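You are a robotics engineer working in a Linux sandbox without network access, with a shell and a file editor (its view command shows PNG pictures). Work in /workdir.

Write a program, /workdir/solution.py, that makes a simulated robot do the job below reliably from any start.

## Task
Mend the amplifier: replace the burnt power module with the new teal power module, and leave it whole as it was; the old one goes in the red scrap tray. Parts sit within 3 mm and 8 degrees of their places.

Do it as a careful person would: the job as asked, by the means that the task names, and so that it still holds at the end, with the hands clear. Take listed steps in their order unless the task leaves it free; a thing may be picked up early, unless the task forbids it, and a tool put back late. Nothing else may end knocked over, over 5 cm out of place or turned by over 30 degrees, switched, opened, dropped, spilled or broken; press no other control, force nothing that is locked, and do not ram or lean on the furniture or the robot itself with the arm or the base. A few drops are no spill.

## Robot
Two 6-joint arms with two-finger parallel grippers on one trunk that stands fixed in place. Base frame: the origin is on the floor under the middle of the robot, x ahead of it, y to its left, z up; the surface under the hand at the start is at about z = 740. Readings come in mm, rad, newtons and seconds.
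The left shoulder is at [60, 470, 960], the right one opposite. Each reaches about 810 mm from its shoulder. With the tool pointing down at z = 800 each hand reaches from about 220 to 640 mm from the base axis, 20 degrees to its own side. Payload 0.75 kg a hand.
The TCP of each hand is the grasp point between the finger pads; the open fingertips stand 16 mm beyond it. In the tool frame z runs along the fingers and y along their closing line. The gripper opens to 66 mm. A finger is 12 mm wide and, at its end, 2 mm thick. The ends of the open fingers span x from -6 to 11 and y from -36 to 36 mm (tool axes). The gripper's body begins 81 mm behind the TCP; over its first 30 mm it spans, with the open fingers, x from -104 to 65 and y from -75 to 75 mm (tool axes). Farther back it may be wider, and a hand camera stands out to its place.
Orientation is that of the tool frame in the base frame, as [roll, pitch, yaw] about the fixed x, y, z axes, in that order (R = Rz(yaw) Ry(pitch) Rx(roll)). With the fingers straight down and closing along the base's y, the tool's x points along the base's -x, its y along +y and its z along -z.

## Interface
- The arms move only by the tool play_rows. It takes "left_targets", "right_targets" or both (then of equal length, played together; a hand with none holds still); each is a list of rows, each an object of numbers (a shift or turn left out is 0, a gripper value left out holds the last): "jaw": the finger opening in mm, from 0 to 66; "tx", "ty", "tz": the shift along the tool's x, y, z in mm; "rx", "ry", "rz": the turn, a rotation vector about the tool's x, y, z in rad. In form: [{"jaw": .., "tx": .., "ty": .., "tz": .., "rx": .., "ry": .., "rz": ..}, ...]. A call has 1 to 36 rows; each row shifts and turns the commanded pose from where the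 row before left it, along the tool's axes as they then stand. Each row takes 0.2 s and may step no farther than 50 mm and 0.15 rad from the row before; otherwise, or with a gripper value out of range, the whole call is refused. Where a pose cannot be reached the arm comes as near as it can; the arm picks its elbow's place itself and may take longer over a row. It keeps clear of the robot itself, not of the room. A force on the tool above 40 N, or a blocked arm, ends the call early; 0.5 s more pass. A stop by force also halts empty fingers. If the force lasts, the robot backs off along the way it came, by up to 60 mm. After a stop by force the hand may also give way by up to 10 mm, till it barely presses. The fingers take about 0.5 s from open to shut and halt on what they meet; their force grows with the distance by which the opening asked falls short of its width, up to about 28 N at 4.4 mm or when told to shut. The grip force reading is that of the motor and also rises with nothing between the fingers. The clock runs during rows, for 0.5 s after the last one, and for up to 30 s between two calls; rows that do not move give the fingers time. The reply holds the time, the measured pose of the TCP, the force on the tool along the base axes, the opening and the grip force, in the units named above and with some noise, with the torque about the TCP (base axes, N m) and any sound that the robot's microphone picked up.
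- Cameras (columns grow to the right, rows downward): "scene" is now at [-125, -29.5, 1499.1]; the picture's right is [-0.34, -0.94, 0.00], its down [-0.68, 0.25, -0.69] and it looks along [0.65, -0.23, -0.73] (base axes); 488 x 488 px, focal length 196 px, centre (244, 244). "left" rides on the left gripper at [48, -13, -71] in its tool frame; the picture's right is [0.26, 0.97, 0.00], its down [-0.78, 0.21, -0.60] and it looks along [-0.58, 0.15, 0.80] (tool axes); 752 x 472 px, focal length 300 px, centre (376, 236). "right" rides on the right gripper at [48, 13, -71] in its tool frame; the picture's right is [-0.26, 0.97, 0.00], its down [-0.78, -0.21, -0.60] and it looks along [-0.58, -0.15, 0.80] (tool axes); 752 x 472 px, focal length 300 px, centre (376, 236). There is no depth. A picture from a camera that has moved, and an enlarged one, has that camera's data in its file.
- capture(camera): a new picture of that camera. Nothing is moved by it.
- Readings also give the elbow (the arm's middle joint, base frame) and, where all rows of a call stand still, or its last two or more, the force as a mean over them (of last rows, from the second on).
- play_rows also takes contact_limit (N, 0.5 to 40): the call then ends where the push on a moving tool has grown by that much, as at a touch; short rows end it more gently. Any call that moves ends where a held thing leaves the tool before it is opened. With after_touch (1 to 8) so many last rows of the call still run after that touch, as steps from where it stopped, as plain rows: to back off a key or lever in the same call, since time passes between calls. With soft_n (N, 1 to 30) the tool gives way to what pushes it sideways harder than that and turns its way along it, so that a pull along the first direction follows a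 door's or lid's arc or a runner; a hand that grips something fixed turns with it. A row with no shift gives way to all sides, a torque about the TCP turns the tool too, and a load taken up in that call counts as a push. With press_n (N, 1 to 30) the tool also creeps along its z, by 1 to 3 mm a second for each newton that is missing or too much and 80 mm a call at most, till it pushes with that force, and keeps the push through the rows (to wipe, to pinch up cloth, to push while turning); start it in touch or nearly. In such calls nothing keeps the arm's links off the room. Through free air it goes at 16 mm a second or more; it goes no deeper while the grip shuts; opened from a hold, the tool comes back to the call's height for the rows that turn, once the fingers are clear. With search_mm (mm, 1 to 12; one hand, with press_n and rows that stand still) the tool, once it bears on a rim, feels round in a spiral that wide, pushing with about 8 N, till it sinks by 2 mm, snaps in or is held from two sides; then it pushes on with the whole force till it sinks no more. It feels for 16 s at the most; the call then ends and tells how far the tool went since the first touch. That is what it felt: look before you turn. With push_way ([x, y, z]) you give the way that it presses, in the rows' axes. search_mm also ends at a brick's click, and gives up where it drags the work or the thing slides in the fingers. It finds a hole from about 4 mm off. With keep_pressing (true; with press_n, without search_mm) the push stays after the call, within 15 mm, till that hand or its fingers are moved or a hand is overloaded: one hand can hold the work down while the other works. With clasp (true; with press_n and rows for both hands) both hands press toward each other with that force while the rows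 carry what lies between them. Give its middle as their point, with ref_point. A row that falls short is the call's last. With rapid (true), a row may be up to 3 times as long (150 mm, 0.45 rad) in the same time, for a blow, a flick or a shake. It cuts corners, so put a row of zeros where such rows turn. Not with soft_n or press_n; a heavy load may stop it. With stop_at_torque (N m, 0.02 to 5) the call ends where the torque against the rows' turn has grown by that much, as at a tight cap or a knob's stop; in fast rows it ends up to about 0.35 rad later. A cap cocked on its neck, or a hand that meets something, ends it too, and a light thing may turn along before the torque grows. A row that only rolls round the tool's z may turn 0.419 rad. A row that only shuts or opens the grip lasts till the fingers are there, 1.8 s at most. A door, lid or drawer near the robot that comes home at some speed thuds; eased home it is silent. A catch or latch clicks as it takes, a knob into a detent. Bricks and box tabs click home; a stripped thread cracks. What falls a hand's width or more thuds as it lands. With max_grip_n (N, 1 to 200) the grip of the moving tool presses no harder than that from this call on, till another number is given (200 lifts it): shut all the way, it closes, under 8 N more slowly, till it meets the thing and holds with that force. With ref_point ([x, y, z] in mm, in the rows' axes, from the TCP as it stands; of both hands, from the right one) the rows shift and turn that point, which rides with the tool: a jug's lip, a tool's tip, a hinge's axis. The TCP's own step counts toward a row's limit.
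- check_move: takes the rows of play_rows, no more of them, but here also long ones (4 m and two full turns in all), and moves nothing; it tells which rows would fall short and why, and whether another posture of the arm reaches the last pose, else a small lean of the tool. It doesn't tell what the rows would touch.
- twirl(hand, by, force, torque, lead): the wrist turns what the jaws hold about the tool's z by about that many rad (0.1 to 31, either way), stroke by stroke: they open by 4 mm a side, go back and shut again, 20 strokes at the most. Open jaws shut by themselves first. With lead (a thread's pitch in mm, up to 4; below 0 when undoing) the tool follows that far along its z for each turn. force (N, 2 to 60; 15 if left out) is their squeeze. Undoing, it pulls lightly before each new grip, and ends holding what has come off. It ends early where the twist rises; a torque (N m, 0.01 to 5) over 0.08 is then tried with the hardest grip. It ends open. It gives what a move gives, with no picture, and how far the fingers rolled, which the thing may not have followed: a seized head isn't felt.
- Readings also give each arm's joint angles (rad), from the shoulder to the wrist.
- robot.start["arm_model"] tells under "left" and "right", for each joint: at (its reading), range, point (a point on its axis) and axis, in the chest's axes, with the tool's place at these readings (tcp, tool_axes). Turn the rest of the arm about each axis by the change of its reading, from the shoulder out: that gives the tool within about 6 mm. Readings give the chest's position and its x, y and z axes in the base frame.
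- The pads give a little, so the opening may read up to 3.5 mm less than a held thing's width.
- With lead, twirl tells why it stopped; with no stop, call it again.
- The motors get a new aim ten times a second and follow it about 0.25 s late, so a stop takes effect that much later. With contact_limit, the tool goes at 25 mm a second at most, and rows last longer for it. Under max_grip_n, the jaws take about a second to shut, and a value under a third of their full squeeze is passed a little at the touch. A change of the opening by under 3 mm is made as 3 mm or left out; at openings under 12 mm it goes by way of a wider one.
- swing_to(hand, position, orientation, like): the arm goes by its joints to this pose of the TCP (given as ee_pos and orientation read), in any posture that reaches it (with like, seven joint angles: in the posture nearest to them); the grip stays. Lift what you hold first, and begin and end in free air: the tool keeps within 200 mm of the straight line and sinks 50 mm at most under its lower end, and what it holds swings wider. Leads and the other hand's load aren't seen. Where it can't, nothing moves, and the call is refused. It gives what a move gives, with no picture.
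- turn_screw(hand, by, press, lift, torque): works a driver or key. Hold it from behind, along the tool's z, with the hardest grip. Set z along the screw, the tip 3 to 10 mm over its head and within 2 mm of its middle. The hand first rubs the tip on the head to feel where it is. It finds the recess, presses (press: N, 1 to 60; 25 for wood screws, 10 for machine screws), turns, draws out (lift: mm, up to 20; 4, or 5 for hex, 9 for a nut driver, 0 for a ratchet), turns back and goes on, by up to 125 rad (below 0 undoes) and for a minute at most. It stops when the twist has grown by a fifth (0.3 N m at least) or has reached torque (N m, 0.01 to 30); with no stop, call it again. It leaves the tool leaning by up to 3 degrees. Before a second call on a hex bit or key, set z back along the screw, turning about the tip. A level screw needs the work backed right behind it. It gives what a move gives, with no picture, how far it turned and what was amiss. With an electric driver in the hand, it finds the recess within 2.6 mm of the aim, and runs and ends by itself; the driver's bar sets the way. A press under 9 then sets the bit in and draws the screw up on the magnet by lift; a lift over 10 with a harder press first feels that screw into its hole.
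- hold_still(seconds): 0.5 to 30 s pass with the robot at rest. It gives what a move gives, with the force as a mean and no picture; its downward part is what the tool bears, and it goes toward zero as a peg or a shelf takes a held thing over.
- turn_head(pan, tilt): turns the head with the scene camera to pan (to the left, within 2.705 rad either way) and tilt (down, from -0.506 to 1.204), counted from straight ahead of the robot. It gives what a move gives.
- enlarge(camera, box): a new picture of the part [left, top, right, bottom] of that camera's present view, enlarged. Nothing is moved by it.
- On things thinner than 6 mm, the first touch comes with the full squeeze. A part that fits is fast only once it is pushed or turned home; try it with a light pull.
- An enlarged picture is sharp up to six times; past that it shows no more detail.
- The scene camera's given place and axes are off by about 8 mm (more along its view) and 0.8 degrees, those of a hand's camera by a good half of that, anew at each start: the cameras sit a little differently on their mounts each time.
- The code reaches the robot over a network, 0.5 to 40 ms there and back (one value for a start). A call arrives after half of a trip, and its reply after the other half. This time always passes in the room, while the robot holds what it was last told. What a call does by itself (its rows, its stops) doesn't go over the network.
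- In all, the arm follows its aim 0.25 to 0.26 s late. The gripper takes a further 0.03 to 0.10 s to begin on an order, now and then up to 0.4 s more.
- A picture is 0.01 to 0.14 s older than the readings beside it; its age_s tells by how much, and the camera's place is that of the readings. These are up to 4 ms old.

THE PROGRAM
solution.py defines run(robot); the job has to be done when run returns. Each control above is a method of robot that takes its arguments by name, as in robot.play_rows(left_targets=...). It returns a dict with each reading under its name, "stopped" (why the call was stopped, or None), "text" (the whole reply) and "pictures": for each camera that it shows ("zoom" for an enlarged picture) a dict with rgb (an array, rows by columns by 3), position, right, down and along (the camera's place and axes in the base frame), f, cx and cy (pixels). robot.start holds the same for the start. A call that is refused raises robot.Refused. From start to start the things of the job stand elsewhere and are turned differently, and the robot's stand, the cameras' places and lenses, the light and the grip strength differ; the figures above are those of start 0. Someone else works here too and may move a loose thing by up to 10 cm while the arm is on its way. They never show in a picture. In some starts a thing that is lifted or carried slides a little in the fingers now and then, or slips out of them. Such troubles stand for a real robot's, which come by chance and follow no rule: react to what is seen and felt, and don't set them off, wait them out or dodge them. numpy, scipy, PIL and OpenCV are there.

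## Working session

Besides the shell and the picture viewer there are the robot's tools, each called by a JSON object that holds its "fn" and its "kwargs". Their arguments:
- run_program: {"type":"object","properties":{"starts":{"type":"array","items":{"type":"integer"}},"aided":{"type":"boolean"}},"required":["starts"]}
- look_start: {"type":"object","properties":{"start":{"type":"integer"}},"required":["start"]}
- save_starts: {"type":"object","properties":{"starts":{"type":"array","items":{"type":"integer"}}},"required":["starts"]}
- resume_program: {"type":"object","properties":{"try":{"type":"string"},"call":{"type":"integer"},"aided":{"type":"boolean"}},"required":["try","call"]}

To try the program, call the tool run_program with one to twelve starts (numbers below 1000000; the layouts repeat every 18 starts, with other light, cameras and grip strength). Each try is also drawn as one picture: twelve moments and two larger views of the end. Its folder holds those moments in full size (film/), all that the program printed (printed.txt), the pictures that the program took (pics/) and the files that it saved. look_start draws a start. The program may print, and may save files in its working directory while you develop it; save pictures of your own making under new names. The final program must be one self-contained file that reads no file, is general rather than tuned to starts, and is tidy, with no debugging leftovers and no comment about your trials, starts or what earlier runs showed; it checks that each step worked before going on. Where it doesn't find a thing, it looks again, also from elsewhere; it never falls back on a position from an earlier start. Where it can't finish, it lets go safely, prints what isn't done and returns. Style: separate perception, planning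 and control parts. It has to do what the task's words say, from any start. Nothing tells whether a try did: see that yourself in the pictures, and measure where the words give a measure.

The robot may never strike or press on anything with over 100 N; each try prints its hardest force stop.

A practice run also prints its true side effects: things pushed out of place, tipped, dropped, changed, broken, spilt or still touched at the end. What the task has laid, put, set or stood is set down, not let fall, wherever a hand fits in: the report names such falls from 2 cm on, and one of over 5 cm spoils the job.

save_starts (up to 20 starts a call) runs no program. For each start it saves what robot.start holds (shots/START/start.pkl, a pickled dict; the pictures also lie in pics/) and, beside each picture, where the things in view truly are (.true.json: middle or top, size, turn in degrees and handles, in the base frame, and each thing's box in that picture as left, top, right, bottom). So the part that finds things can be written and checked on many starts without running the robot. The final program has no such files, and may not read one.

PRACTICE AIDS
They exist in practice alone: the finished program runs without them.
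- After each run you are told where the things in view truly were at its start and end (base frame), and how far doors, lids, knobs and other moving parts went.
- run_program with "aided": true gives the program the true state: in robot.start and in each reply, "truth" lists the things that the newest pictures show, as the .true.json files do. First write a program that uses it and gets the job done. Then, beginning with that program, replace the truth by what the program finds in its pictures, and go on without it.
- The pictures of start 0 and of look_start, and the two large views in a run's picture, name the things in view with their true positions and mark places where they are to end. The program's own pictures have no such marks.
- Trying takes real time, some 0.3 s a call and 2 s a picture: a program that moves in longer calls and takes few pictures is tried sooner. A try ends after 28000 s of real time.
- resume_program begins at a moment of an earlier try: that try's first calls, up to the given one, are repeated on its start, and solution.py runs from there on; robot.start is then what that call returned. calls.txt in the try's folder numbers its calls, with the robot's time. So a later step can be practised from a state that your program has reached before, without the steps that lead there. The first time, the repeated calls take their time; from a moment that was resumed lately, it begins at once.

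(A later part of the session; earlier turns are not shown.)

```bash
cd /workdir && cat src/40_view* src/45_cameras* src/50_chain* src/52_room* src/54_plans*
```

```text
# ---------------------------------------------------------------------------
# Perception: finding things
# ---------------------------------------------------------------------------

CELL = 2.5                  # of top views
PAPER = (0.2, 0.12, 0.11)   # its tint
LIKELY, SURE, CERTAIN = 0.45, 0.7, 0.88     # shares of a model's edges that are seen
BENCH = ((200, -630), (660, 170))           # where things may lie


def tints(rgb):
    log = np.log(rgb + 8.0)
    return log[..., [0, 2]] - log[..., 1:2]


def mat_tint(picture):
    """The commonest tint of a picture's lighter parts."""
    green = picture.plain[..., 1]
    values = tints(picture.plain)[green > 0.6 * np.percentile(green, 80)]
    counts, reds, blues = np.histogram2d(*values.T, bins=60, range=[(-0.7, 0.5), (-0.9, 0.3)])
    red, blue = np.unravel_index(cv2.GaussianBlur(counts, (0, 0), 1).argmax(), counts.shape)
    return np.median(values[np.abs(values - (reds[red], blues[blue])).max(1) < 0.07], 0)


@functools.lru_cache(maxsize=None)
def outline_kernel(half_x, half_y, yaw):
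    """Rewards the inside of a turned rectangle and punishes a band round it."""
    reach = int((np.hypot(half_x, half_y) + 12) / CELL)
    x, y = np.mgrid[-reach:reach + 1, -reach:reach + 1] * CELL
    out = np.maximum(abs(x * np.cos(yaw) + y * np.sin(yaw)) - half_x, abs(y * np.cos(yaw) - x * np.sin(yaw)) - half_y)
    inside, band = out < 0, (out > 1) & (out < 10)
    return (inside / inside.sum() - band / band.sum()).astype(np.float32)


class View:
    """A picture, its camera's pose in the room, the mat's tint in it, and what hides parts of it."""

    def __init__(self, picture, place, mat, screens=()):
        self.picture, self.place, self.mat, self.screens = picture, place, mat, list(screens)

    def hide(self, thing, at):
        self.screens.append((thing.solids, inverse(self.place) @ at))

    def locate(self, thing, guess, slack, trust=None):
        """Fit a thing near a guessed pose in the room, which may be off by `slack`."""
        prior = inverse(self.place) @ guess
        pixels = self.picture.f * slack[0] / max(np.linalg.norm(prior[:3, 3]), 50)
        blur = int(np.clip(round(pixels / 4), 2, 6))
        trust = 2 * slack if trust is None else trust
        fit = search(self.picture, thing.shape, prior @ scatter(slack, 2500), trust, self.screens, blur)
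        fit.pose = self.place @ fit.seen
        fit.sure = fit.share > SURE and fit.count > 0.13 * len(thing.shape.data)
        return fit

    def top_view(self, height, area):
        """A grid over an area of a level plane: its points, their tints, and which of them are in view."""
        (x0, y0), (x1, y1) = area
        x, y = np.mgrid[x0:x1:CELL, y0:y1:CELL]
        points = np.stack([x, y, np.full_like(x, height)], -1)
        local = carry(inverse(self.place), points)
        pixels = self.picture.project(local)
        seen = self.picture.inside(pixels, 1) & (local[..., 2] > 10)
        for solids, at in self.screens:
            for solid in solids:
                seen &= ~solid.hides(inverse(at)[:3, 3], carry(inverse(at), local).reshape(-1, 3)).reshape(seen.shape)
        colours = sample(cv2.GaussianBlur(self.picture.plain, (0, 0), 0.8), pixels)
        glaring = (colours[..., :1] > 245) & (colours[..., 1:2] > 200)
        return points, np.where(glaring, PALE[:2], tints(colours) - self.mat), seen

    def candidates(self, thing, height, area, count):
        """Level poses at which the colours match the thing's outline, the likeliest first."""
        border = np.hypot(*thing.half) + 10
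        points, colours, seen = self.top_view(height, (np.subtract(area[0], border), np.add(area[1], border)))
        likes = [np.exp(-0.5 * (np.linalg.norm(colours - tint[:2], axis=-1) / tint[2]) ** 4) for tint in thing.tints]
        like = np.max(likes, 0) if likes else np.linalg.norm(colours, axis=-1) > 0.15
        like = np.where(seen, like, 0.3).astype(np.float32)
        yaws = np.radians(np.arange(-90, 90, 7.5))
        scores = np.array([cv2.filter2D(like, -1, outline_kernel(*thing.half, yaw)) for yaw in yaws])
        best = scores.max(0) * np.all((points[..., :2] > area[0]) & (points[..., :2] < area[1]), -1)
        for _ in range(count):
            cell = np.unravel_index(best.argmax(), best.shape)
            if best[cell] < 0.25:
                return
            yield flat(*points[cell], yaws[scores[(slice(None), *cell)].argmax()])
            best[np.linalg.norm(points - points[cell], axis=-1) < 1.5 * min(thing.half)] = 0

    def sightings(self, thing, area):
        """Fits of the thing in this area, the best first."""
        searches = [(spread((5, 5, 4), (1.5, 1.5, 5)), spread((15, 15, 12), (3, 3, 15)))]
        if thing.topples:
            searches += [(spread(3, (15, 20, 10)), spread((10, 10, 6), 30))]
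        fits = []
        for height in thing.levels:
            for guess in self.candidates(thing, height, area, 5):
                fit = max((self.locate(thing, guess, *how) for how in searches), key=lambda fit: fit.share)
                fit.level = height
                if abs(fit.pose[2, 3] - height) < 0.08 * np.linalg.norm(fit.seen[:3, 3]) + 10 and fit.share > LIKELY:
                    fits.append(fit)
                    if fit.sure and fit.share > CERTAIN:
                        break
        return sorted(fits, key=lambda fit: -fit.share * (1 + fit.sure))

    def places(self, thing):
        """Rough places of the thing anywhere on the bench, with the height taken as known."""
        eye = self.place[:3, 3]
        for fit in self.sightings(thing, BENCH)[:3]:
            ray = fit.pose[:3, 3] - eye
            yield flat(*(eye + ray * (fit.level - eye[2]) / ray[2]), wrap(yaw_of(fit.pose), np.pi))

    def spot(self, thing, guess, reach=140, slack=None):
        """The thing's pose, at the guessed place or round it; None if it is not seen."""
        if slack is None:
            slack = spread(3, (1.5, 1.5, 3)) if thing.seat else spread((3, 3, 0.7), (0.25, 0.25, 3))
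        fits = [self.locate(thing, guess, slack, 3 * slack)]
        if reach and not (fits[0].sure and fits[0].share > CERTAIN):
            fits += self.sightings(thing, (guess[:2, 3] - reach, guess[:2, 3] + reach))
        best = max(fits, key=lambda fit: fit.share * fit.sure)
        return twin_near(best.pose, guess) if best.sure else None

    def bare_mat(self):
        """A grid over the bench: where it shows bare mat, and where the dark grey robot is in the way."""
        points, colours, seen = self.top_view(TABLE, BENCH)
        colours = cv2.medianBlur(colours.astype(np.float32), 3)
        bare = seen & (np.linalg.norm(colours, axis=-1) < 0.13)
        light = sample(self.picture.plain[..., 1], self.picture.project(carry(inverse(self.place), points)))
        robot = (np.linalg.norm(colours - PALE[:2], axis=-1) < 0.12) & (light < 0.65 * np.median(light[bare]))
        robot = cv2.morphologyEx(robot.astype(np.uint8), cv2.MORPH_OPEN, np.ones((3, 3)))
        return points, bare, cv2.dilate(robot, np.ones((9, 9))) > 0

    def backdrop(self, area):
        """The two ends of the foot of a large pale thing that stands behind the work, if there is one."""
        points, colours, seen = self.top_view(TABLE, area)
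        pale = seen & (np.linalg.norm(colours - PAPER[:2], axis=-1) < PAPER[2])
        _, labels, stats, _ = cv2.connectedComponentsWithStats(pale.astype(np.uint8))
        far = [k for k in np.unique(labels[-12:]) if k and stats[k, cv2.CC_STAT_WIDTH] * CELL > 120]
        if not far:
            return None
        cells = points[np.isin(labels, far)][:, :2]
        hull = ConvexHull(cells)
        ends = cells[hull.simplices[hull.equations[:, 0] < -0.8]]
        lengths = np.linalg.norm(ends[:, 0] - ends[:, 1], axis=1)
        if not len(ends) or lengths.max() < 60:
            return None
        first, last = sorted(ends[lengths.argmax()], key=lambda end: end[1])
        along = unit(last - first)
        front = cells[(cells - first) @ (along[1], -along[0]) < 25]
        return first + along * ((front - first) @ along).min(), first + along * ((front - first) @ along).max()
# ---------------------------------------------------------------------------
# Perception: the cameras
# ---------------------------------------------------------------------------

def frame_round(lens, points):
    """The box of the picture that holds these points, or None if it is nearly the whole."""
    pixels = np.clip(lens.project(points), 0, lens.size)
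    part = max((np.ptp(pixels, axis=0) / lens.size).max(), 0.2)
    if part > 0.8:
        return None
    half = part * lens.size / 2
    middle = np.clip((pixels.min(0) + pixels.max(0)) / 2, half, lens.size - half)
    return [int(round(v)) for v in (*(middle - half), *(middle + half))]


class Camera:
    def __init__(self, robot, name):
        self.robot, self.name = robot, name
        self.lens = Picture(robot.start["pictures"][name])

    def picture(self, place, points=None):
        """A new picture; enlarged round these points in the room, if any are given."""
        box = None if points is None else frame_round(self.lens, carry(inverse(place), points))
        if box is None:
            return Picture(self.robot.capture(camera=self.name)["pictures"][self.name])
        return Picture(self.robot.enlarge(camera=self.name, box=box)["pictures"]["zoom"])


class Head(Camera):
    """The scene camera: it sees the whole bench, but roughly."""

    def __init__(self, robot):
        super().__init__(robot, "scene")
        self.place = self.lens.pose
        self.grid, self.bare = None, False

    def look(self):
        (x0, y0), (x1, y1) = BENCH
        picture = self.picture(self.place, corners((x0 - 20, y0 - 10, TABLE), (x1 + 20, y1 + 10, TABLE)))
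        return View(picture, self.place, mat_tint(picture))

    def map_mat(self, view):
        """Note where the mat is bare; what the robot hides stays as it was last seen."""
        self.grid, bare, hidden = view.bare_mat()
        self.bare = bare | (hidden & self.bare)

    def correct(self, seen, true):
        self.place = shifted(self.place, (true - seen)[:3, 3] * (1, 1, 0))


class Eye(Camera):
    """The camera on a hand. Its place on the hand is measured on the fingers' outlines."""

    def __init__(self, robot, arm):
        super().__init__(robot, arm.side)
        self.arm = arm
        self.mount = inverse(arm.read_pose) @ self.lens.pose
        self.mat = mat_tint(self.lens)

    def look(self, points=None):
        place = self.arm.tool @ self.mount
        fingers = (finger_solids(round(self.arm.opening)), inverse(self.mount))
        return View(self.picture(place, points), place, self.mat, [fingers])

    def fit_mount(self, views):
        """Takes (picture, opening) pairs; tells whether the fingers were seen in them."""
        given, views = inverse(self.mount), [(picture, finger_shape(opening)) for picture, opening in views]
        rough = search(*views[-1], given @ scatter(spread(5, 0.3), 4000), spread(10, 0.5), blur=5)
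        fit = refine(views, rough.seen, given, spread(4, 0.3), reaches=(5, 3, 3, 2))
        if fit.share > SURE:
            self.mount = inverse(fit.seen)
        return fit.share > SURE


def fit_offsets(chain, sightings, height):
    """From sightings (read angles, pose in the tool's frame) of one thing that lies level at a
    known height: the joints' offsets, the thing's pose, and the worst miss in mm."""
    def misses(x):
        gaps = [gap(flat(x[6], x[7], height, x[8]), chain.forward(angles + x[:6])[0] @ seen) for angles, seen in sightings]
        return np.r_[(np.array(gaps) / spread(0.6, 0.2)).ravel(), x[:6] / np.radians([0.3, 1.5, 2, 3, 3, 3])]

    first = chain.forward(sightings[0][0])[0] @ sightings[0][1]
    start = np.r_[np.zeros(6), first[:2, 3], yaw_of(first)]
    best = least_squares(misses, start, loss="soft_l1", f_scale=2.0, x_scale=[0.01] * 6 + [1, 1, 0.01])
    return best.x[:6], flat(best.x[6], best.x[7], height, best.x[8]), 0.6 * np.abs(best.fun[:-6]).max()


# ---------------------------------------------------------------------------
# Planning: the arm's kinematics
# ---------------------------------------------------------------------------

LEVER = np.array([1, 1, 1, 100, 100, 100.0])     # mm that a unit of each part of a gap counts as
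DOWN = np.diag([-1.0, 1, -1, 1])


def pointing_down(position, yaw, lean=0):
    """The tool's pose with the fingers down. At yaw 0 they close along y; they lean about that line (degrees)."""
    return flat(*position, np.radians(yaw)) @ DOWN @ pose(turn=(0, np.radians(lean), 0))


class Chain:
    """An arm's six moving joints."""

    def __init__(self, model, chest):
        self.moving = [k for k, axis in enumerate(model["axis"]) if np.any(axis)]
        self.at, self.range, axes, points = (
            np.array(model[key], float)[self.moving] for key in ("at", "range", "axis", "point"))
        self.axes, self.points = unit(axes), points + chest
        self.tool = pose(np.add(model["tcp"], chest), Rotation.from_matrix(np.transpose(model["tool_axes"])).as_rotvec())

    def forward(self, angles):
        """The tool's pose and its Jacobian."""
        link, axes, points = np.eye(4), [], []
        for axis, point, change in zip(self.axes, self.points, angles - self.at):
            axes.append(link[:3, :3] @ axis)
            points.append(carry(link, point))
            turn = pose(turn=axis * change)
            link = link @ shifted(turn, point - carry(turn, point))
        tool = link @ self.tool
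        return tool, np.vstack([np.cross(axes, tool[:3, 3] - np.array(points)).T, np.transpose(axes)])

    def solve(self, goal, angles):
        """Joint angles near the given ones that give this pose, or None."""
        for _ in range(40):
            tool, jacobian = self.forward(angles)
            miss = gap(goal, tool)
            if np.abs(miss * LEVER).max() < 0.005:
                return angles if np.all((angles > self.range[:, 0]) & (angles < self.range[:, 1])) else None
            step = np.linalg.lstsq(jacobian, miss, rcond=None)[0]
            angles = angles + step / max(1.0, np.abs(step).max() / 0.3)
        return None

    def ease(self, goal):
        """How freely the arm moves at this pose (mm/rad): little if it is stretched, folded or at a joint's end."""
        angles = self.solve(goal, self.at)
        if angles is None or np.abs(angles[:, None] - self.range).min() < 0.06:
            return 0.0
        return np.linalg.svd(self.forward(angles)[1] * LEVER[:, None], compute_uv=False).min()
# ---------------------------------------------------------------------------
# Planning: what stands where
# ---------------------------------------------------------------------------

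FIXTURES = (((-500, -900, 0), (1200, 900, TABLE)),      # the table
            ((-500, -900, 0), (170, 900, 833)),         # the robot's platform
            ((-500, -900, 0), (1200, -645, 1500)))      # the wall
GRIPPER = (((-30, -75, -111), (30, 75, -81)), ((-104, -26, -130), (65, 26, -81)),
           ((35, -32, -95), (65, 32, -60)), ((-45, -45, -220), (45, 45, -111)))
PARTS = (LID, SINK, OLD, NEW)


def wire(points, pitch):
    """Points along the edges of the convex body with these corners."""
    edges = {pair for face in ConvexHull(points).simplices for pair in itertools.combinations(sorted(face), 2)}
    out = np.vstack([np.linspace(points[a], points[b], int(np.linalg.norm(points[a] - points[b]) / pitch) + 2)
                     for a, b in edges])
    return out[np.unique(np.round(out / pitch * 2), axis=0, return_index=True)[1]]


@functools.lru_cache(maxsize=None)
def hand_points(opening):
    return np.vstack([wire(solid.points, 5) for solid in finger_solids(opening)] + [wire(corners(*box), 25) for box in GRIPPER])


def box_distance(points, low, high):
    out = np.maximum(low - points, points - high)
    return (np.linalg.norm(np.maximum(out, 0), axis=1) + np.minimum(out.max(1), 0)).min()


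class Room:
    """The last known poses of the things."""

    def __init__(self):
        self.poses = {}
        self.fixtures = [(np.eye(4), box) for box in FIXTURES]

    def add_backdrop(self, first, last):
        """A board that leans back from the line between these two points of the table."""
        along = last - first
        at = flat(*first, TABLE, np.arctan2(-along[0], along[1])) @ pose(turn=(0, np.radians(18), 0))
        self.fixtures.append((at, ((0, -10, 0), (100, np.linalg.norm(along) + 10, 290))))

    def is_home(self, part, mm=4, degrees=6):
        return part in self.poses and is_near(self.poses[part], part.seated(self.poses[CASE]), mm, degrees)

    def is_aside(self, part):
        return self.clearance(carry(self.poses[part], wire(part.corners, 10)), part, fixtures=False) > 8

    def is_in(self, thing, vessel):
        x, y, z = (inverse(self.poses[vessel]) @ self.poses[thing])[:3, 3]
        return abs(x) < vessel.half[0] and abs(y) < vessel.half[1] and z < 15

    def update(self, thing, at):
        """Note a pose; what is fitted to the thing has moved with it."""
        if thing is LID and self.is_home(LID) and abs(at[2, 3] - self.poses[LID][2, 3]) < 5:
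            self.update(CASE, at @ inverse(LID.seated(np.eye(4))))
        elif thing is CASE:
            self.poses.update({part: part.seated(at) for part in PARTS if self.is_home(part)})
        self.poses[thing] = at

    def clearance(self, points, but=None, fixtures=True):
        boxes = [(at, box) for thing, at in self.poses.items() if thing is not but for box in thing.boxes]
        return min(box_distance(carry(inverse(at), points), *box) for at, box in boxes + self.fixtures * fixtures)

    def skyline(self):
        return max([RIM] + [carry(at, thing.corners)[:, 2].max() for thing, at in self.poses.items()])


# ---------------------------------------------------------------------------
# Planning: routes, viewpoints, grasps and free places
# ---------------------------------------------------------------------------

HOVER = 35          # how far from a grasp the hand stops to look
EASY = 20           # the arm's ease that fine work needs
PAD = (2.8, 0, 9)   # the middle of the finger pads in the tool's frame


class Trouble(Exception):
    """A step did not work."""


@dataclasses.dataclass
class Grasp:
    tool: np.ndarray    # the tool's pose in the thing's frame
    width: float
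    opening: float
    fits_case: bool     # whether the thing can be seated in this grasp


def heading(tool):
    return yaw_of(tool @ DOWN)


def cruising(room, points, tool):
    """The pose, raised if need be till the hand and its load are well above all things."""
    return raised(tool, max(0.0, room.skyline() + 22 - carry(tool, points)[:, 2].min()))


def plan_route(room, points, here, goal):
    """Up, across and down. `points` outline the hand and its load."""
    move = gap(goal, here)
    if np.linalg.norm(move[:2]) < 12 and np.linalg.norm(move[3:]) < 0.2:
        return [goal]
    for extra in (0, 30, 60, 90):
        first, last = (raised(cruising(room, points, end), extra) for end in (here, goal))
        middle = between(first, last, 2)[0]
        if abs(heading(first) - heading(last)) > np.pi:
            middle = middle @ flat(0, 0, 0, np.pi)
        way = between(first, middle, 6) + between(middle, last, 6)
        if min(room.clearance(carry(step, points)) for step in way) > 8:
            return [step for step in (first, middle, last) if not np.allclose(step, here) and not np.allclose(step, goal)] + [goal]
    raise Trouble("there is no free way for the hand")


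def is_workable(room, chain, points, tool, margin, but=None, ease=12):
    return (room.clearance(carry(tool, points), but) > margin
            and chain.ease(tool) > ease and chain.ease(raised(cruising(room, points, tool), 15)) > 10)


def plan_viewpoints(room, chain, points, at, back):
    """Tool poses from which the hand camera sees a place, `back` mm short of it."""
    for height, yaw in itertools.product((75, 130), (90, 45, 0, 135, -45)):
        tool = cruising(room, points, pointing_down(at[:3, 3] + EZ * height, yaw) @ pose((back, 0, 0)))
        if is_workable(room, chain, points, tool, 15):
            yield tool


def grasps_of(thing):
    """All grasps of a thing, each with a cost. Lid and heat sink are to stay the way round they were."""
    for (way, width), flip, lean, spare in itertools.product(
            enumerate(thing.widths), (0, 180), (0, 15, -15, 30, -30, 45, -45), (14, 8)):
        tool = pointing_down((0, 0, thing.grasp - PAD[2]), 90 * (1 - way) + flip, lean) @ pose(np.negative(PAD))
        cost = abs(lean) / 2 + 3 * (14 - spare) + (0 if thing.topples else flip)
        yield cost, Grasp(tool, width, width + spare, way == 0 and abs(lean) <= 15)


def plan_seat(room, chain, thing, grasp):
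    """The thing's pose in the case's frame if it can be seated in this grasp, else None."""
    case = room.poses[CASE]
    seats = sorted(twins(thing.seated(np.eye(4))), key=lambda seat: abs(heading(case @ seat @ grasp.tool) - np.pi / 4))
    for seat in seats * grasp.fits_case:
        if is_workable(room, chain, hand_points(grasp.opening), case @ seat @ grasp.tool, 1, thing, EASY):
            return seat
    return None


def plan_grasp(room, chain, thing):
    """The best grasp of a thing where it lies; if possible, one in which it can be seated."""
    at = room.poses[thing]

    def cost(option):
        tool = at @ option[1].tool
        return option[0] + np.degrees(tilt_of(tool @ DOWN)) + abs(np.degrees(heading(tool)) - 45) / 10

    options = [grasp for _, grasp in sorted(grasps_of(thing), key=cost) if tilt_of(at @ grasp.tool @ DOWN) < 0.9]
    for margin, ease, direct in ((2.3, EASY, True), (2.3, EASY, False), (0.5, 12, False)):
        for grasp in options:
            ends = (at @ grasp.tool @ pose((0, 0, -back)) for back in (0, HOVER))
            if ((grasp.fits_case or not direct)
                    and all(is_workable(room, chain, hand_points(grasp.opening), end, margin, thing, ease) for end in ends)
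                    and not (direct and plan_seat(room, chain, thing, grasp) is None)):
                return grasp
    raise Trouble(f"the fingers cannot get at {thing.name}")


def free_places(room, chain, thing, grid, bare):
    """Poses for a thing on bare mat, away from the amplifier; the roomiest first."""
    bare = cv2.distanceTransform(np.pad(bare, 1).astype(np.uint8), cv2.DIST_L2, 5)[1:-1, 1:-1] * CELL
    reach = np.linalg.norm(grid[..., :2] - chain.points[1][:2], axis=-1)
    away = np.linalg.norm(grid[..., :2] - room.poses[CASE][:2, 3], axis=-1)
    options = []
    for yaw, half in ((0, thing.half), (-np.pi / 2, thing.half[::-1])):
        footprint = np.ones([2 * int(side / CELL) + 1 for side in half], np.uint8)
        spare = cv2.erode(bare.astype(np.float32), footprint, borderValue=0)
        merit = np.minimum(spare, 55) - np.abs(reach - 380) / 12 - away / 60
        allowed = (spare > 12) & (reach > 260) & (away > 150 + max(half))
        options += [(merit[i, j], flat(*grid[i, j, :2], TABLE + thing.height, yaw))
                    for i, j in np.argwhere(allowed[::4, ::4]) * 4]
    options.sort(key=lambda option: -option[0])
    return (at for _, at in options if room.clearance(carry(at, wire(thing.corners, 10)), fixtures=False) > 12)
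```

```bash
cd /workdir && cat src/20_edges* src/30_shapes*; cat dev/harness.py; cat build.py; cat dev/L.sh
```

```text
# ---------------------------------------------------------------------------
# Perception: fitting edge models to pictures
# ---------------------------------------------------------------------------

BRIGHT = np.array([1, 1, 1]) / 3.0     # colour steps across an edge, on log(r, g, b)
BLUE = np.array([-0.5, -1.5, 2.0])
RED = np.array([1.0, -1.0, 0.0])
TEAL = np.array([-1.0, 0.5, 0.5])
GREY = np.array([1.5, -3.0, 1.5])
ANY = np.zeros(3)                      # a step either way


class Picture:
    """One camera picture with its lens data."""

    def __init__(self, data):
        self.rgb = np.asarray(data["rgb"])
        self.f, self.centre = float(data["f"]), np.array([data["cx"], data["cy"]], float)
        self.size = np.array(self.rgb.shape[1::-1])
        self.pose = np.eye(4)
        axes = np.column_stack([data["right"], data["down"], data["along"]])
        self.pose[:3, :3] = Rotation.from_matrix(axes).as_matrix()
        self.pose[:3, 3] = data["position"]
        self.plain = self.rgb.astype(np.float32)
        self.log = np.log(self.plain + 20)
        self._blurred = {}

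    def blurred(self, sigma):
        if sigma not in self._blurred:
            self._blurred[sigma] = cv2.GaussianBlur(self.log, (0, 0), sigma)
        return self._blurred[sigma]

    def project(self, points):
        return self.centre + self.f * points[..., :2] / np.maximum(points[..., 2:], 1.0)

    def rays(self, pixels):
        xy = (np.asarray(pixels, float) - self.centre) / self.f
        return np.concatenate([xy, np.ones_like(xy[..., :1])], -1)

    def inside(self, pixels, margin=3):
        return np.all((pixels > margin) & (pixels < self.size - margin), -1)


def sample(image, pixels):
    """The image's values at these places."""
    places = (pixels.reshape(-1, 2) - 0.5).astype(np.float32)
    count = len(places)
    places = np.resize(places, (count // 512 + 1, 512, 2))
    values = cv2.remap(image, places, None, cv2.INTER_LINEAR, borderMode=cv2.BORDER_REPLICATE)
    return values.reshape(-1, *image.shape[2:])[:count].reshape(*pixels.shape[:-1], *image.shape[2:])


class Solid:
    """A convex body that hides what is behind it."""

    def __init__(self, points):
        self.points = np.asarray(points, float)
        self.planes = np.unique(ConvexHull(self.points).equations.round(6), axis=0)

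    def hides(self, eye, points):
        at_eye = self.planes[:, :3] @ eye + self.planes[:, 3]
        rate = (points - eye) @ self.planes[:, :3].T
        cross = -at_eye / np.where(np.abs(rate) < 1e-9, 1e-9, rate)
        enter = np.where(rate <= -1e-9, cross, 0).max(1)
        leave = np.where(rate > -1e-9, cross, 1).min(1)
        return np.maximum(enter, 0) < np.minimum(leave, 1)


def block(low, high):
    return Solid(corners(low, high))


class Shape:
    """A thing as its visible edges: points, each with the edge's direction, the side on which
    its colour step falls, and the way that it has to face the camera, if any."""

    def __init__(self, step):
        self.step = step
        self.data = np.zeros((0, 5, 3))
        self.solids = []

    def _add(self, *columns):
        rows = np.stack(np.broadcast_arrays(*[np.asarray(c, float) for c in columns]), 1)
        self.data = np.concatenate([self.data, rows])

    def line(self, a, b, side, colour, facing=(0, 0, 0)):
        a, b = np.asarray(a, float), np.asarray(b, float)
        count = max(2, round(np.linalg.norm(b - a) / self.step))
        self._add(a + np.outer((np.arange(count) + 0.5) / count, b - a), unit(b - a), side, colour, facing)

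    def rectangle(self, half_x, half_y, z, colour, corner=1.0, middle=(0, 0)):
        x, y = middle
        for s in (-1, 1):
            self.line((x + s * half_x, y - half_y + corner, z), (x + s * half_x, y + half_y - corner, z), s * EX, colour)
            self.line((x - half_x + corner, y + s * half_y, z), (x + half_x - corner, y + s * half_y, z), s * EY, colour)

    def circle(self, middle, radius, colour):
        angles = np.linspace(0, 2 * np.pi, max(12, round(2 * np.pi * radius / self.step)), endpoint=False)
        out = np.column_stack([np.cos(angles), np.sin(angles), 0 * angles])
        self._add(middle + radius * out, np.cross(EZ, out), out, colour, (0, 0, 0))

    def add(self, other, at=np.eye(4)):
        rows = other.data.copy()
        rows[:, 0] = carry(at, rows[:, 0])
        rows[:, [1, 2, 4]] = rows[:, [1, 2, 4]] @ at[:3, :3].T
        self.data = np.concatenate([self.data, rows])
        self.solids += [Solid(carry(at, s.points)) for s in other.solids]
        return self

    def visible(self, seen, screens=()):
        """The edge points in view when the thing has the pose `seen` in the camera's frame.
        Screens are (solids, pose in the camera's frame) of other things."""
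        points, facing = self.data[:, 0], self.data[:, 4]
        to_eye = unit(inverse(seen)[:3, 3] - points)
        keep = (np.sum(facing * to_eye, 1) > 0.08) | ~facing.any(1)
        keep &= carry(seen, points)[:, 2] > 15
        for solids, at in [(self.solids, seen), *screens]:
            eye = inverse(at)[:3, 3]
            there = carry(inverse(at) @ seen, points + 0.6 * to_eye)
            for solid in solids:
                keep &= ~solid.hides(eye, there)
        return self.data[keep]


def project_edges(picture, rows, turn, shift):
    """Places and normals in the picture (towards the falling side), for one pose or many."""
    points, along, side = (rows[:, k] @ np.swapaxes(turn, -1, -2) for k in range(3))
    points = points + shift[..., None, :]
    ray = points[..., :2] / np.maximum(points[..., 2:], 1.0)
    along, side = (v[..., :2] - ray * v[..., 2:] for v in (along, side))
    normal = unit(np.stack([-along[..., 1], along[..., 0]], -1))
    normal *= np.where(np.sum(normal * side, -1, keepdims=True) < 0, -1, 1)
    return points, picture.centre + picture.f * ray, normal


def step_strength(fall, colour):
    return np.where(colour.any(-1), np.sum(fall * colour, -1), np.abs(fall).max(-1) * 0.7)


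def find_edges(picture, pixels, normal, colour, reach):
    """For each model point, how far along its normal the edge lies, and how clear that is."""
    pitch = max(0.5, reach / 12)
    gap = max(2, round(1.0 / pitch))
    steps = np.arange(-round(reach / pitch) - gap - 2, round(reach / pitch) + gap + 3) * pitch
    tangent = normal[:, ::-1] * (1, -1)
    line = pixels[:, None] + steps[None, :, None] * normal[:, None]
    comb = np.stack([line + k * tangent[:, None] for k in (-2, 0, 2)])
    profile = sample(picture.log if pitch < 1 else picture.blurred(round(pitch)), comb).mean(0)
    strength = step_strength(profile[:, :-2 * gap] - profile[:, 2 * gap:], colour[:, None])
    offsets = steps[gap:-gap]
    peak = np.zeros(strength.shape, bool)
    peak[:, 2:-2] = (strength[:, 2:-2] >= strength[:, 1:-3]) & (strength[:, 2:-2] > strength[:, 3:-1])
    merit = np.tanh(strength / 0.35) * np.exp(-0.5 * (offsets / (0.7 * reach)) ** 2) * peak
    best = np.clip(merit.argmax(1), 2, len(offsets) - 3)
    index = np.arange(len(best))
    clear = np.clip((strength[index, best] - 0.03) / 0.12, 0, 1) * peak[index, best]
    if pitch >= 1:
        return offsets[best], clear
    profile = sample(picture.plain, comb).mean(0)
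    fall = profile[:, :-2 * gap] - profile[:, 2 * gap:]
    near = best[:, None] + np.arange(-2, 3)
    height = np.sum(fall[index[:, None], near] * unit(fall[index, best])[:, None], -1)
    slope, bend = height @ (np.arange(-2, 3) / 10), height @ (np.array([2, -1, -2, -1, 2]) / 7)
    return offsets[best] + pitch * np.clip(-slope / np.minimum(bend, -1e-3), -2, 2), clear


class Fit:
    """A pose in the camera's frame, the share of visible model points that lie on an edge,
    their number, and the covariance of the pose in the thing's own axes."""

    def __init__(self, seen, share=0.0, count=0, covariance=None):
        self.seen, self.share, self.count = seen, share, count
        self.covariance = np.eye(6) * 1e4 if covariance is None else covariance


def refine(views, seen, prior, sigma, screens=(), reaches=(12, 8, 5, 3, 3)):
    """Move the pose `seen` till the model lies on the pictures' edges.
    Views are (picture, shape), all taken from one place."""
    seen, share, count, covariance = seen.copy(), 0.0, 0, None
    for reach in reaches:
        found = []
        for picture, shape in views:
            rows = shape.visible(seen, screens)
            _, pixels, normal = project_edges(picture, rows, seen[:3, :3], seen[:3, 3])
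            keep = picture.inside(pixels, reach + 2)
            if keep.any():
                offset, clear = find_edges(picture, pixels[keep], normal[keep], rows[keep, 3], reach)
                target = (pixels[keep] + offset[:, None] * normal[keep] - picture.centre) / picture.f
                found.append((rows[keep, 0], normal[keep], target, clear, np.full(len(clear), picture.f)))
        if sum(len(part[0]) for part in found) < 12:
            return Fit(seen)
        local, normal, target, clear, focal = map(np.concatenate, zip(*found))
        for _ in range(4):
            points = carry(seen, local)
            ray = points[:, :2] / points[:, 2:]
            miss = focal * np.sum((target - ray) * normal, 1)
            pull = np.column_stack([normal, -np.sum(normal * ray, 1)]) * (focal / points[:, 2])[:, None] @ seen[:3, :3]
            jacobian = np.hstack([pull, np.cross(local, pull)])
            scale = reach / 4
            weight = clear / (1 + (miss / scale) ** 2) ** 2 / scale ** 2 * min(1.0, 100 / len(miss))
            covariance = np.linalg.inv(jacobian.T * weight @ jacobian + np.diag(sigma ** -2))
            step = covariance @ (jacobian.T @ (weight * miss) - six(inverse(prior) @ seen) / sigma ** 2)
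            seen = seen @ pose(step[:3], step[3:])
        count = len(miss)
        share = float(np.mean(np.minimum(2 * clear, 1) * (np.abs(miss) < 1.3)))
    return Fit(seen, share, count, covariance)


def coarse_scores(picture, rows, poses, blur):
    """How well each of many poses lies on the blurred picture's edges."""
    _, pixels, normal = project_edges(picture, rows, poses[:, :3, :3], poses[:, :3, 3])
    image = picture.blurred(blur)
    fall = sample(image, pixels - 1.3 * blur * normal) - sample(image, pixels + 1.3 * blur * normal)
    return np.mean(np.tanh(step_strength(fall, rows[:, 3]) / 0.4) * picture.inside(pixels), 1)


def search(picture, shape, guesses, sigma, screens=(), blur=4, tries=6):
    """The best fit among many guessed poses, of which the first is the likeliest."""
    rows = shape.visible(guesses[0], screens)
    if len(rows) < 12:
        return Fit(guesses[0])
    rows = rows[np.linspace(0, len(rows) - 1, min(len(rows), 120)).astype(int)]
    scores = coarse_scores(picture, rows, guesses, blur)
    starts = [0, *np.argsort(-scores)[:tries]]
    reaches = (3 * blur, 2 * blur, 5, 3, 3)
    fits = [refine([(picture, shape)], guesses[k], guesses[k], sigma, screens, reaches) for k in starts]
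    return max(fits, key=lambda fit: fit.share * np.sqrt(fit.count))


def scatter(sigma, count):
    """Small random poses with this spread; the first is no change."""
    draws = np.random.default_rng(0).normal(size=(count, 6)) * sigma
    draws[0] = 0
    out = np.tile(np.eye(4), (count, 1, 1))
    out[:, :3, :3] = Rotation.from_rotvec(draws[:, 3:]).as_matrix()
    out[:, :3, 3] = draws[:, :3]
    return out


# ---------------------------------------------------------------------------
# Perception: the shapes of the things
# ---------------------------------------------------------------------------

def finger_shape(opening):
    """The fingers in the tool's frame: their outlines as the hand camera sees them."""
    shape = Shape(1.5)
    for s in (-1, 1):
        tip, ridge, near, far, heel = (np.array([x, s * (y + opening / 2), z]) for x, y, z in (
            (8.55, 3.4, 12.4), (13.4, 13.35, -11), (4.8, 0, 16), (-2.1, 0, 16), (-18.65, 4.6, -30)))
        shape.line(tip, ridge, s * EY + EZ, -BRIGHT)
        shape.line(near, far, -s * EY, -BRIGHT)
        shape.line(far + 0.05 * (heel - far), heel, -s * EY, -BRIGHT)
    return shape


@functools.lru_cache(maxsize=None)
def finger_solids(opening):
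    blade = [(8.4, -0.6, 16.6), (8.4, 2.8, 16.6), (-2.7, -0.6, 16.6), (-2.7, 2.8, 16.6),
             (16, 3, -20), (16, 18, -20), (-34, 6.5, -70), (-34, 30, -70), (16, 30, -70), (16, 6.5, -70)]
    knuckle = [(x, y, z) for y in (6, 30) for x, z in ((12, -22), (19, -28), (24, -35), (26, -44), (24, -70), (0, -70))]
    return [Solid([(x, s * (y + opening / 2), z) for x, y, z in part]) for s in (-1, 1) for part in (blade, knuckle)]


def lid_shape():
    """Origin: the middle of the lid's top face."""
    shape = Shape(3)
    for s in (-1, 1):
        shape.line((s * 60, -81, 0), (s * 60, 81, 0), s * EX, BLUE, -s * EX)
        shape.line((-53, s * 88.1, 0), (53, s * 88.1, 0), s * EY, BLUE, -s * EY)
        shape.line((s * 59.6, -81, 0), (s * 59.6, 81, 0), s * EX, BRIGHT, s * EX)
        shape.line((-53, s * 87.4, 0), (53, s * 87.4, 0), s * EY, BRIGHT, s * EY)
        for k, e in itertools.product(range(6), (-1, 1)):
            y = s * (47.95 + 6 * k)
            shape.line((e * 42.1, y - 0.8, 0.47), (e * 42.1, y + 0.8, 0.47), e * EX, -BRIGHT)
            if k in (0, 5):
                shape.line((-40, y + e * 1.5, 0.47), (40, y + e * 1.5, 0.47), e * EY, -BRIGHT)
        shape.line((s * 7, -32, 22.8), (s * 7, 32, 22.8), s * EX + EZ / 2, -BRIGHT, -s * EX + EZ / 4)
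        shape.line((-4.5, s * 35.7, 23.5), (4.5, s * 35.7, 23.5), s * EY, -BRIGHT, -s * EY)
        shape.line((-5, s * 33.9, 0), (5, s * 33.9, 0), s * EY, -BRIGHT, s * EY)
    shape.solids = [block((-6, -35, 15), (6, 35, 22)), block((-5.5, 26, 0), (5.5, 33.5, 15)),
                    block((-5.5, -33.5, 0), (5.5, -26, 15))]
    return shape


def case_shape():
    """The open amplifier. Origin: the middle of its rim."""
    shape = Shape(3)
    for s in (-1, 1):
        shape.line((s * 60, -81, 0), (s * 60, 81, 0), s * EX, BLUE, -s * EX)
        shape.line((-53, s * 88, 0), (53, s * 88, 0), s * EY, BLUE, -s * EY)
        shape.line((s * 59.75, -81, 0), (s * 59.75, 81, 0), s * EX, ANY, s * EX)
        shape.line((-53, s * 87.65, 0), (53, s * 87.65, 0), s * EY, BRIGHT, s * EY)
        shape.line((s * 57, -80, 0), (s * 57, 80, 0), -s * EX, BRIGHT)
        shape.line((-52, s * 85, 0), (52, s * 85, 0), -s * EY, BRIGHT)
    return shape


def sink_shape():
    """Origin: the middle of the heat sink's underside."""
    shape = Shape(1.5)
    for s in (-1, 1):
        shape.line((-18.5, s * 38.1, 4), (18.5, s * 38.1, 4), s * EY, BRIGHT)
        for e in (-1, 1):
            shape.line((e * 20.05, s * 24, 4), (e * 20.05, s * 36.5, 4), e * EX, BRIGHT)
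        for k in range(-3, 4):
            shape.line((6.29 * k + s * 0.95, -21, 20), (6.29 * k + s * 0.95, 21, 20), s * EX, BRIGHT)
    shape.solids = [block((-19.9, -22.9, 4), (19.9, 22.9, 19.5))]
    return shape


def new_module_shape():
    """Origin: the middle of the white label on top."""
    shape = Shape(1.2)
    shape.rectangle(15, 21, 0, -TEAL, 1.5)
    for s in (-1, 1):
        shape.line((s * 16, -20, -12.3), (s * 16, 20, -12.3), -EZ, TEAL, s * EX)
        shape.line((-14, s * 22, -12.3), (14, s * 22, -12.3), -EZ, TEAL, s * EY)
    return shape


def old_module_shape():
    """Origin: the middle of the scorched label on top."""
    shape = Shape(1.2)
    shape.rectangle(15, 21, 0, BRIGHT, 1.5)
    return shape


def tray_shape():
    """The tray's outline on the mat. Origin: the middle of its rim."""
    shape = Shape(3)
    for s, (z, near) in itertools.product((-1, 1), ((0, -1), (-25, 1))):
        down = EZ * (z < 0)
        shape.line((s * 50, -48, z), (s * 50, 48, z), s * EX - down, RED, near * s * EX)
        shape.line((-38, s * 60, z), (38, s * 60, z), s * EY - down, RED, near * s * EY)
    return shape


def carrier_shape():
    """Origin: the middle of its top."""
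    shape = Shape(3)
    shape.rectangle(28, 35, 0, GREY, 7)
    return shape


# ======================= development harness (not part of the program) =======================
import os, pickle, time, traceback
np.set_printoptions(precision=1, suppress=True, linewidth=220, floatmode="fixed")
class Tape:
    """Records all replies; can replay the first calls of an earlier try."""
    def __init__(s, robot, source=None, upto=10**9):
        s.robot, s.n, s.tape, s.source, s.upto, s.truth = robot, 0, [], source, upto, {}
        s.Refused = robot.Refused if robot else type("Refused", (Exception,), {})
        if source: s.old = pickle.load(open(source + "/tape.pkl", "rb"))
        s.start = s.dress(s.old[0], 0) if source else robot.start
        s.keep("start", {}, s.start)
    def dress(s, rec, n):
        r = dict(rec[2]); r["pictures"] = {k: {**v, "rgb": cv2.imdecode(v["png"], 1)} for k, v in r.get("pictures", {}).items()}; return r
    def keep(s, name, kw, r):
        q = dict(r); q["pictures"] = {k: {**{a: b for a, b in v.items() if a != "rgb"}, "png": v["png"] if "png" in v else cv2.imencode(".png", np.ascontiguousarray(v["rgb"]))[1]} for k, v in (r.get("pictures") or {}).items()}
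        s.tape.append((name, kw, q))
        for t in r.get("truth") or []:
            if "centre" in t: s.truth[t["name"]] = (s.n, t)
    def __getattr__(s, name):
        def call(**kw):
            s.n += 1
            if s.source and s.n <= s.upto:
                if s.n >= len(s.old): raise SystemExit("end of tape")
                if s.old[s.n][0] != name: raise SystemExit(f"tape differs at {s.n}: {s.old[s.n][0]} / {name}")
                if "refused" in s.old[s.n][2]: s.tape.append(s.old[s.n]); raise s.Refused(s.old[s.n][2]["refused"])
                r = s.dress(s.old[s.n], s.n)
            else:
                try: r = getattr(s.robot, name)(**kw)
                except s.Refused as e:
                    s.tape.append((name, kw, {"refused": str(e)})); raise
            s.keep(name, kw, r); return r
        return call
TRUE = {"the lid": "amplifier lid", "the amplifier": "amplifier", "the new module": "teal power module", "the burnt module": "burnt power module",
        "the heat sink": "heat sink", "the scrap tray": "red scrap tray", "the carrier": "module carrier"}
def _p(T): return "[%.1f %.1f %.1f y%.1f t%.1f]" % (*T[:3, 3], np.degrees(yaw_of(T)), np.degrees(tilt_of(T)))
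def _t(T): return _p(T @ DOWN)
def _d(v): v = np.array(v); v[3:] = np.degrees(v[3:]); return " ".join("%.1f" % x for x in v)
def _f(v):
    if isinstance(v, Thing): return v.name[4:]
    if isinstance(v, np.ndarray) and v.shape == (4, 4): return _p(v) if v[2, 2] > 0 else "T" + _t(v)
    if isinstance(v, Grasp): return f"grasp{_t(v.tool)} w{v.width} o{v.opening} {v.fits_case}"
    if isinstance(v, (int, float, bool, str, np.floating, np.bool_, type(None))): return str(v)
    return "."
class Dbg: depth = 0; out = None; tape = None; job = None; hook = None
def log(*a): print("%4d" % Dbg.tape.n, " " * Dbg.depth + " ".join(map(str, a)), file=Dbg.out)
def _wrap(owner, name, after=None, enter=True):
    fn = owner[name] if isinstance(owner, dict) else getattr(owner, name)
    def w(*a, **k):
        if enter: log(name, *[x for x in map(_f, a) if x != "."]); Dbg.depth += 1
        try: r = fn(*a, **k)
        except Exception as e:
            if not getattr(e, "told", 0): log("!!", name, repr(e)[:300]); e.told = 1
            raise
        finally: Dbg.depth -= enter
        if after: after(r, *a, **k)
        return r
    if isinstance(owner, dict): owner[name] = w
    else: setattr(owner, name, w)
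def _arm(tag):
    def after(r, arm, goal=None, *a, **k):
        goal = a[-1] if tag == "glide" and a else goal
        log(arm.side[0], tag, *([a[0]] if tag == "lean" else []), _t(arm.tool), "miss", _d(gap(goal, arm.tool)) if isinstance(goal, np.ndarray) else "", "F", arm.force.round().astype(int), "w", arm.opening, *([r] if r is not None else []), *(arm.sounds[-1:] if tag == "lean" else []))
    return after
def _truth(thing):
    n, t = Dbg.tape.truth.get(TRUE[thing.name], (None, None))
    return "" if t is None or n != Dbg.tape.n else "true(%.0f %.0f %.0f y%.0f t%.0f)" % (*t["centre"], wrap(t["yaw"] + 90, 180), t["tilt"])
_said = set()
def print(*a, file=None):
    import builtins
    if file: return builtins.print(*a, file=file)
    if a not in _said: builtins.print(*a)
    _said.add(a)
def install():
    for n in ("glide", "settle", "lean", "jaws"): _wrap(Arm, n, _arm(n), False)
    for n, v in list(vars(Job).items()):
        if callable(v) and n not in ("__init__", "run", "guesses", "reachable_place"): _wrap(Job, n)
    for n, v in list(vars(Hand).items()):
        if callable(v) and n not in ("__init__", "look", "travel", "check_grip", "confirm"): _wrap(Hand, n)
    _wrap(Hand, "check_grip", lambda r, h: log("grip", _d(six(h.grasp.tool @ h.grip)), "load", _p(h.load), _truth(h.held)), False)
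    _wrap(Hand, "confirm", None, False)
    def loc(r, v, thing, *a, **k): v.best = max(getattr(v, "best", (0, 0)), (round(r.share, 2), r.count)); v.fits = getattr(v, "fits", []) + [(thing, r)]
    _wrap(View, "locate", loc, False)
    def spot(r, v, thing, *a, **k):
        log("spot", _f(thing), _f(r), v.best, len(v.fits), _truth(thing)); v.best = (0, 0)
        if Dbg.hook: Dbg.hook(v, thing, r)
    _wrap(View, "spot", spot, False)
    g = globals()
    _wrap(g, "plan_grasp", lambda r, *a: log(_f(r)), False)
    _wrap(g, "fit_offsets", lambda r, *a: log("offsets", np.degrees(r[0]), _p(r[1]), "miss %.1f" % r[2]), False)
_run = run
def run(robot, source=None, upto=10**9, out="log.txt"):
    source, upto = (source, upto) if source else globals().get("RESUME", (None, 0))
    Dbg.out = open(out, "w", buffering=1); Dbg.tape = Tape(robot, source, upto); install()
    try:
        Dbg.job = Job(Dbg.tape); Dbg.job.run()
    except Exception:
        log(traceback.format_exc()); print(traceback.format_exc()[-400:])
    finally:
        if robot: pickle.dump(Dbg.tape.tape, open("tape.pkl", "wb"))
        log("cpu", time.process_time())
import glob,sys
src=''.join(open(f).read().rstrip('\n')+'\n\n\n' for f in sorted(glob.glob('/workdir/src/*.py'))).rstrip('\n')+'\n'
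if 'clean' not in sys.argv:
    src+=open('/workdir/dev/harness.py').read()
    if len(sys.argv)>2: src+=f'\nRESUME=("/workdir/runs/{sys.argv[1]}",{sys.argv[2]})\n'
open('/workdir/solution.py','w').write(src)
#!/bin/bash
# L.sh run from to [grep -v pattern]
awk -v a=$2 -v b=$3 '$1>=a && $1<=b' /workdir/runs/$1/log.txt | grep -v -E "${4:-r glide|jaws|let_go|back_off}" | sed -E 's/ F \[[^]]*\] w [0-9.]+//; s/ +/ /g' | cut -c1-135
```

```bash
cd /workdir && ls runs | tail -12; grep '!!' runs/024_start3/log.txt; dev/L.sh 024_start3 255 330
```

```text
023_start13
023_start3
023_start7
023_start9
024_start0
024_start1
024_start13
024_start16
024_start17
024_start3
024_start8
024_start9
 260     !! check_case_past_lid Trouble('the amplifier is no longer seen where it was')
 265    !! check_grip Trouble('the lid is not seen in the fingers')
 270    !! check_grip Trouble('the lid is not seen in the fingers')
 275    !! check_grip Trouble('the lid is not seen in the fingers')
 279    !! glide Trouble('stopped in row 16 (right hand): the held thing left the tool; the commanded pose is now the measured one')
 303     !! glide Trouble('stopped in row 8 (right hand): the held thing left the tool; the commanded pose is now the measured one')
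 329     !! glide Trouble('stopped in row 8 (right hand): the held thing left the tool; the commanded pose is now the measured one')
 360     !! check_case_past_lid Trouble('the amplifier is no longer seen where it was')
 256 spot amplifier None (0.98, 66) 1 true(451 -29 770 y1 t0)
 258 spot amplifier None (0, 0) 1 true(451 -29 770 y1 t0)
 260 spot amplifier None (0, 0) 1 true(451 -29 770 y1 t0)
 260 !! check_case_past_lid Trouble('the amplifier is no longer seen where it was')
 260 recover
 260 end_brace
 262 park
 265 !! check_grip Trouble('the lid is not seen in the fingers')
 265 recover
 265 end_brace
 267 park
 270 !! check_grip Trouble('the lid is not seen in the fingers')
 270 recover
 270 end_brace
 272 park
 275 !! check_grip Trouble('the lid is not seen in the fingers')
 275 recover
 275 end_brace
 277 park
 279 !! glide Trouble('stopped in row 16 (right hand): the held thing left the tool; the commanded pose is now the measured one')
 279 recover
 279 end_brace
 283 fit lid
 283 gauge_case
 283 observe amplifier
 285 spot amplifier [455.8 -17.8 800.4 y2.2 t0.1] (0.96, 224) 1 true(451 -29 770 y1 t0)
 285 grasp[0.0 5.0 20.5 y90.0 t15.0] w14 o28 True
 287 spot amplifier [455.7 -18.8 799.8 y2.3 t0.4] (1.0, 140) 1 true(451 -29 770 y1 t0)
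 287 observe lid
 289 spot lid [385.3 -391.6 748.6 y-0.7 t0.1] (1.0, 350) 1 true(379 -401 756 y-2 t0)
 289 pick lid
 289 close_on lid
 289 grasp[0.0 5.0 20.5 y90.0 t15.0] w14 o28 True
 292 spot lid [385.2 -391.7 748.4 y-0.7 t0.1] (1.0, 263) 1 true(379 -401 756 y-2 t0)
 293 r settle [386.0 -377.1 804.3 y89.0 t14.9] miss -0.6 -0.5 -1.6 -0.1 0.1 0.2 True
 299 r settle [384.9 -386.7 767.3 y89.1 t15.2] miss 0.3 0.0 1.6 0.2 -0.2 0.2 True
 300 spot lid [385.8 -392.0 748.1 y-0.8 t0.0] (0.97, 236) 1 true(379 -401 756 y-2 t0)
 301 r settle [386.2 -387.1 767.5 y89.3 t14.9] miss -0.3 0.1 1.0 -0.2 -0.4 -0.0 True
 302 lift T[386.3 -387.3 767.5 y89.3 t15.0]
 303 !! glide Trouble('stopped in row 8 (right hand): the held thing left the tool; the commanded pose is now the measured one')
 303 recover
 303 end_brace
 307 fit lid
 307 gauge_case
 307 observe amplifier
 309 spot amplifier [455.8 -17.8 800.0 y2.2 t0.1] (0.97, 220) 1 true(451 -29 770 y1 t0)
 309 grasp[0.0 5.0 20.5 y90.0 t15.0] w14 o28 True
 311 spot amplifier [455.8 -19.1 799.6 y2.2 t0.4] (1.0, 147) 1 true(451 -29 770 y1 t0)
 311 observe lid
 313 spot lid [381.9 -392.6 748.9 y-0.6 t0.1] (0.96, 380) 1 true(375 -402 756 y-2 t0)
 313 pick lid
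 313 close_on lid
 313 grasp[0.0 5.0 20.5 y90.0 t15.0] w14 o28 True
 316 spot lid [381.7 -392.4 748.3 y-0.6 t0.1] (0.98, 262) 1 true(375 -402 756 y-2 t0)
 316 r settle [381.9 -378.8 804.0 y89.2 t15.0] miss -0.1 0.6 -1.4 -0.0 -0.2 0.2 True
 319 r settle [381.8 -387.1 767.1 y89.3 t15.1] miss -0.1 -0.3 1.7 0.1 0.2 0.0 True
 320 spot lid [381.9 -393.0 748.0 y-0.6 t0.1] (0.98, 235) 1 true(375 -402 756 y-2 t0)
 327 r settle [381.6 -388.3 767.5 y89.3 t15.2] miss 0.4 0.4 1.0 0.2 -0.3 0.2 True
 328 lift T[381.9 -388.4 767.8 y89.3 t15.3]
 329 !! glide Trouble('stopped in row 8 (right hand): the held thing left the tool; the commanded pose is now the measured one')
 329 recover
 329 end_brace
```

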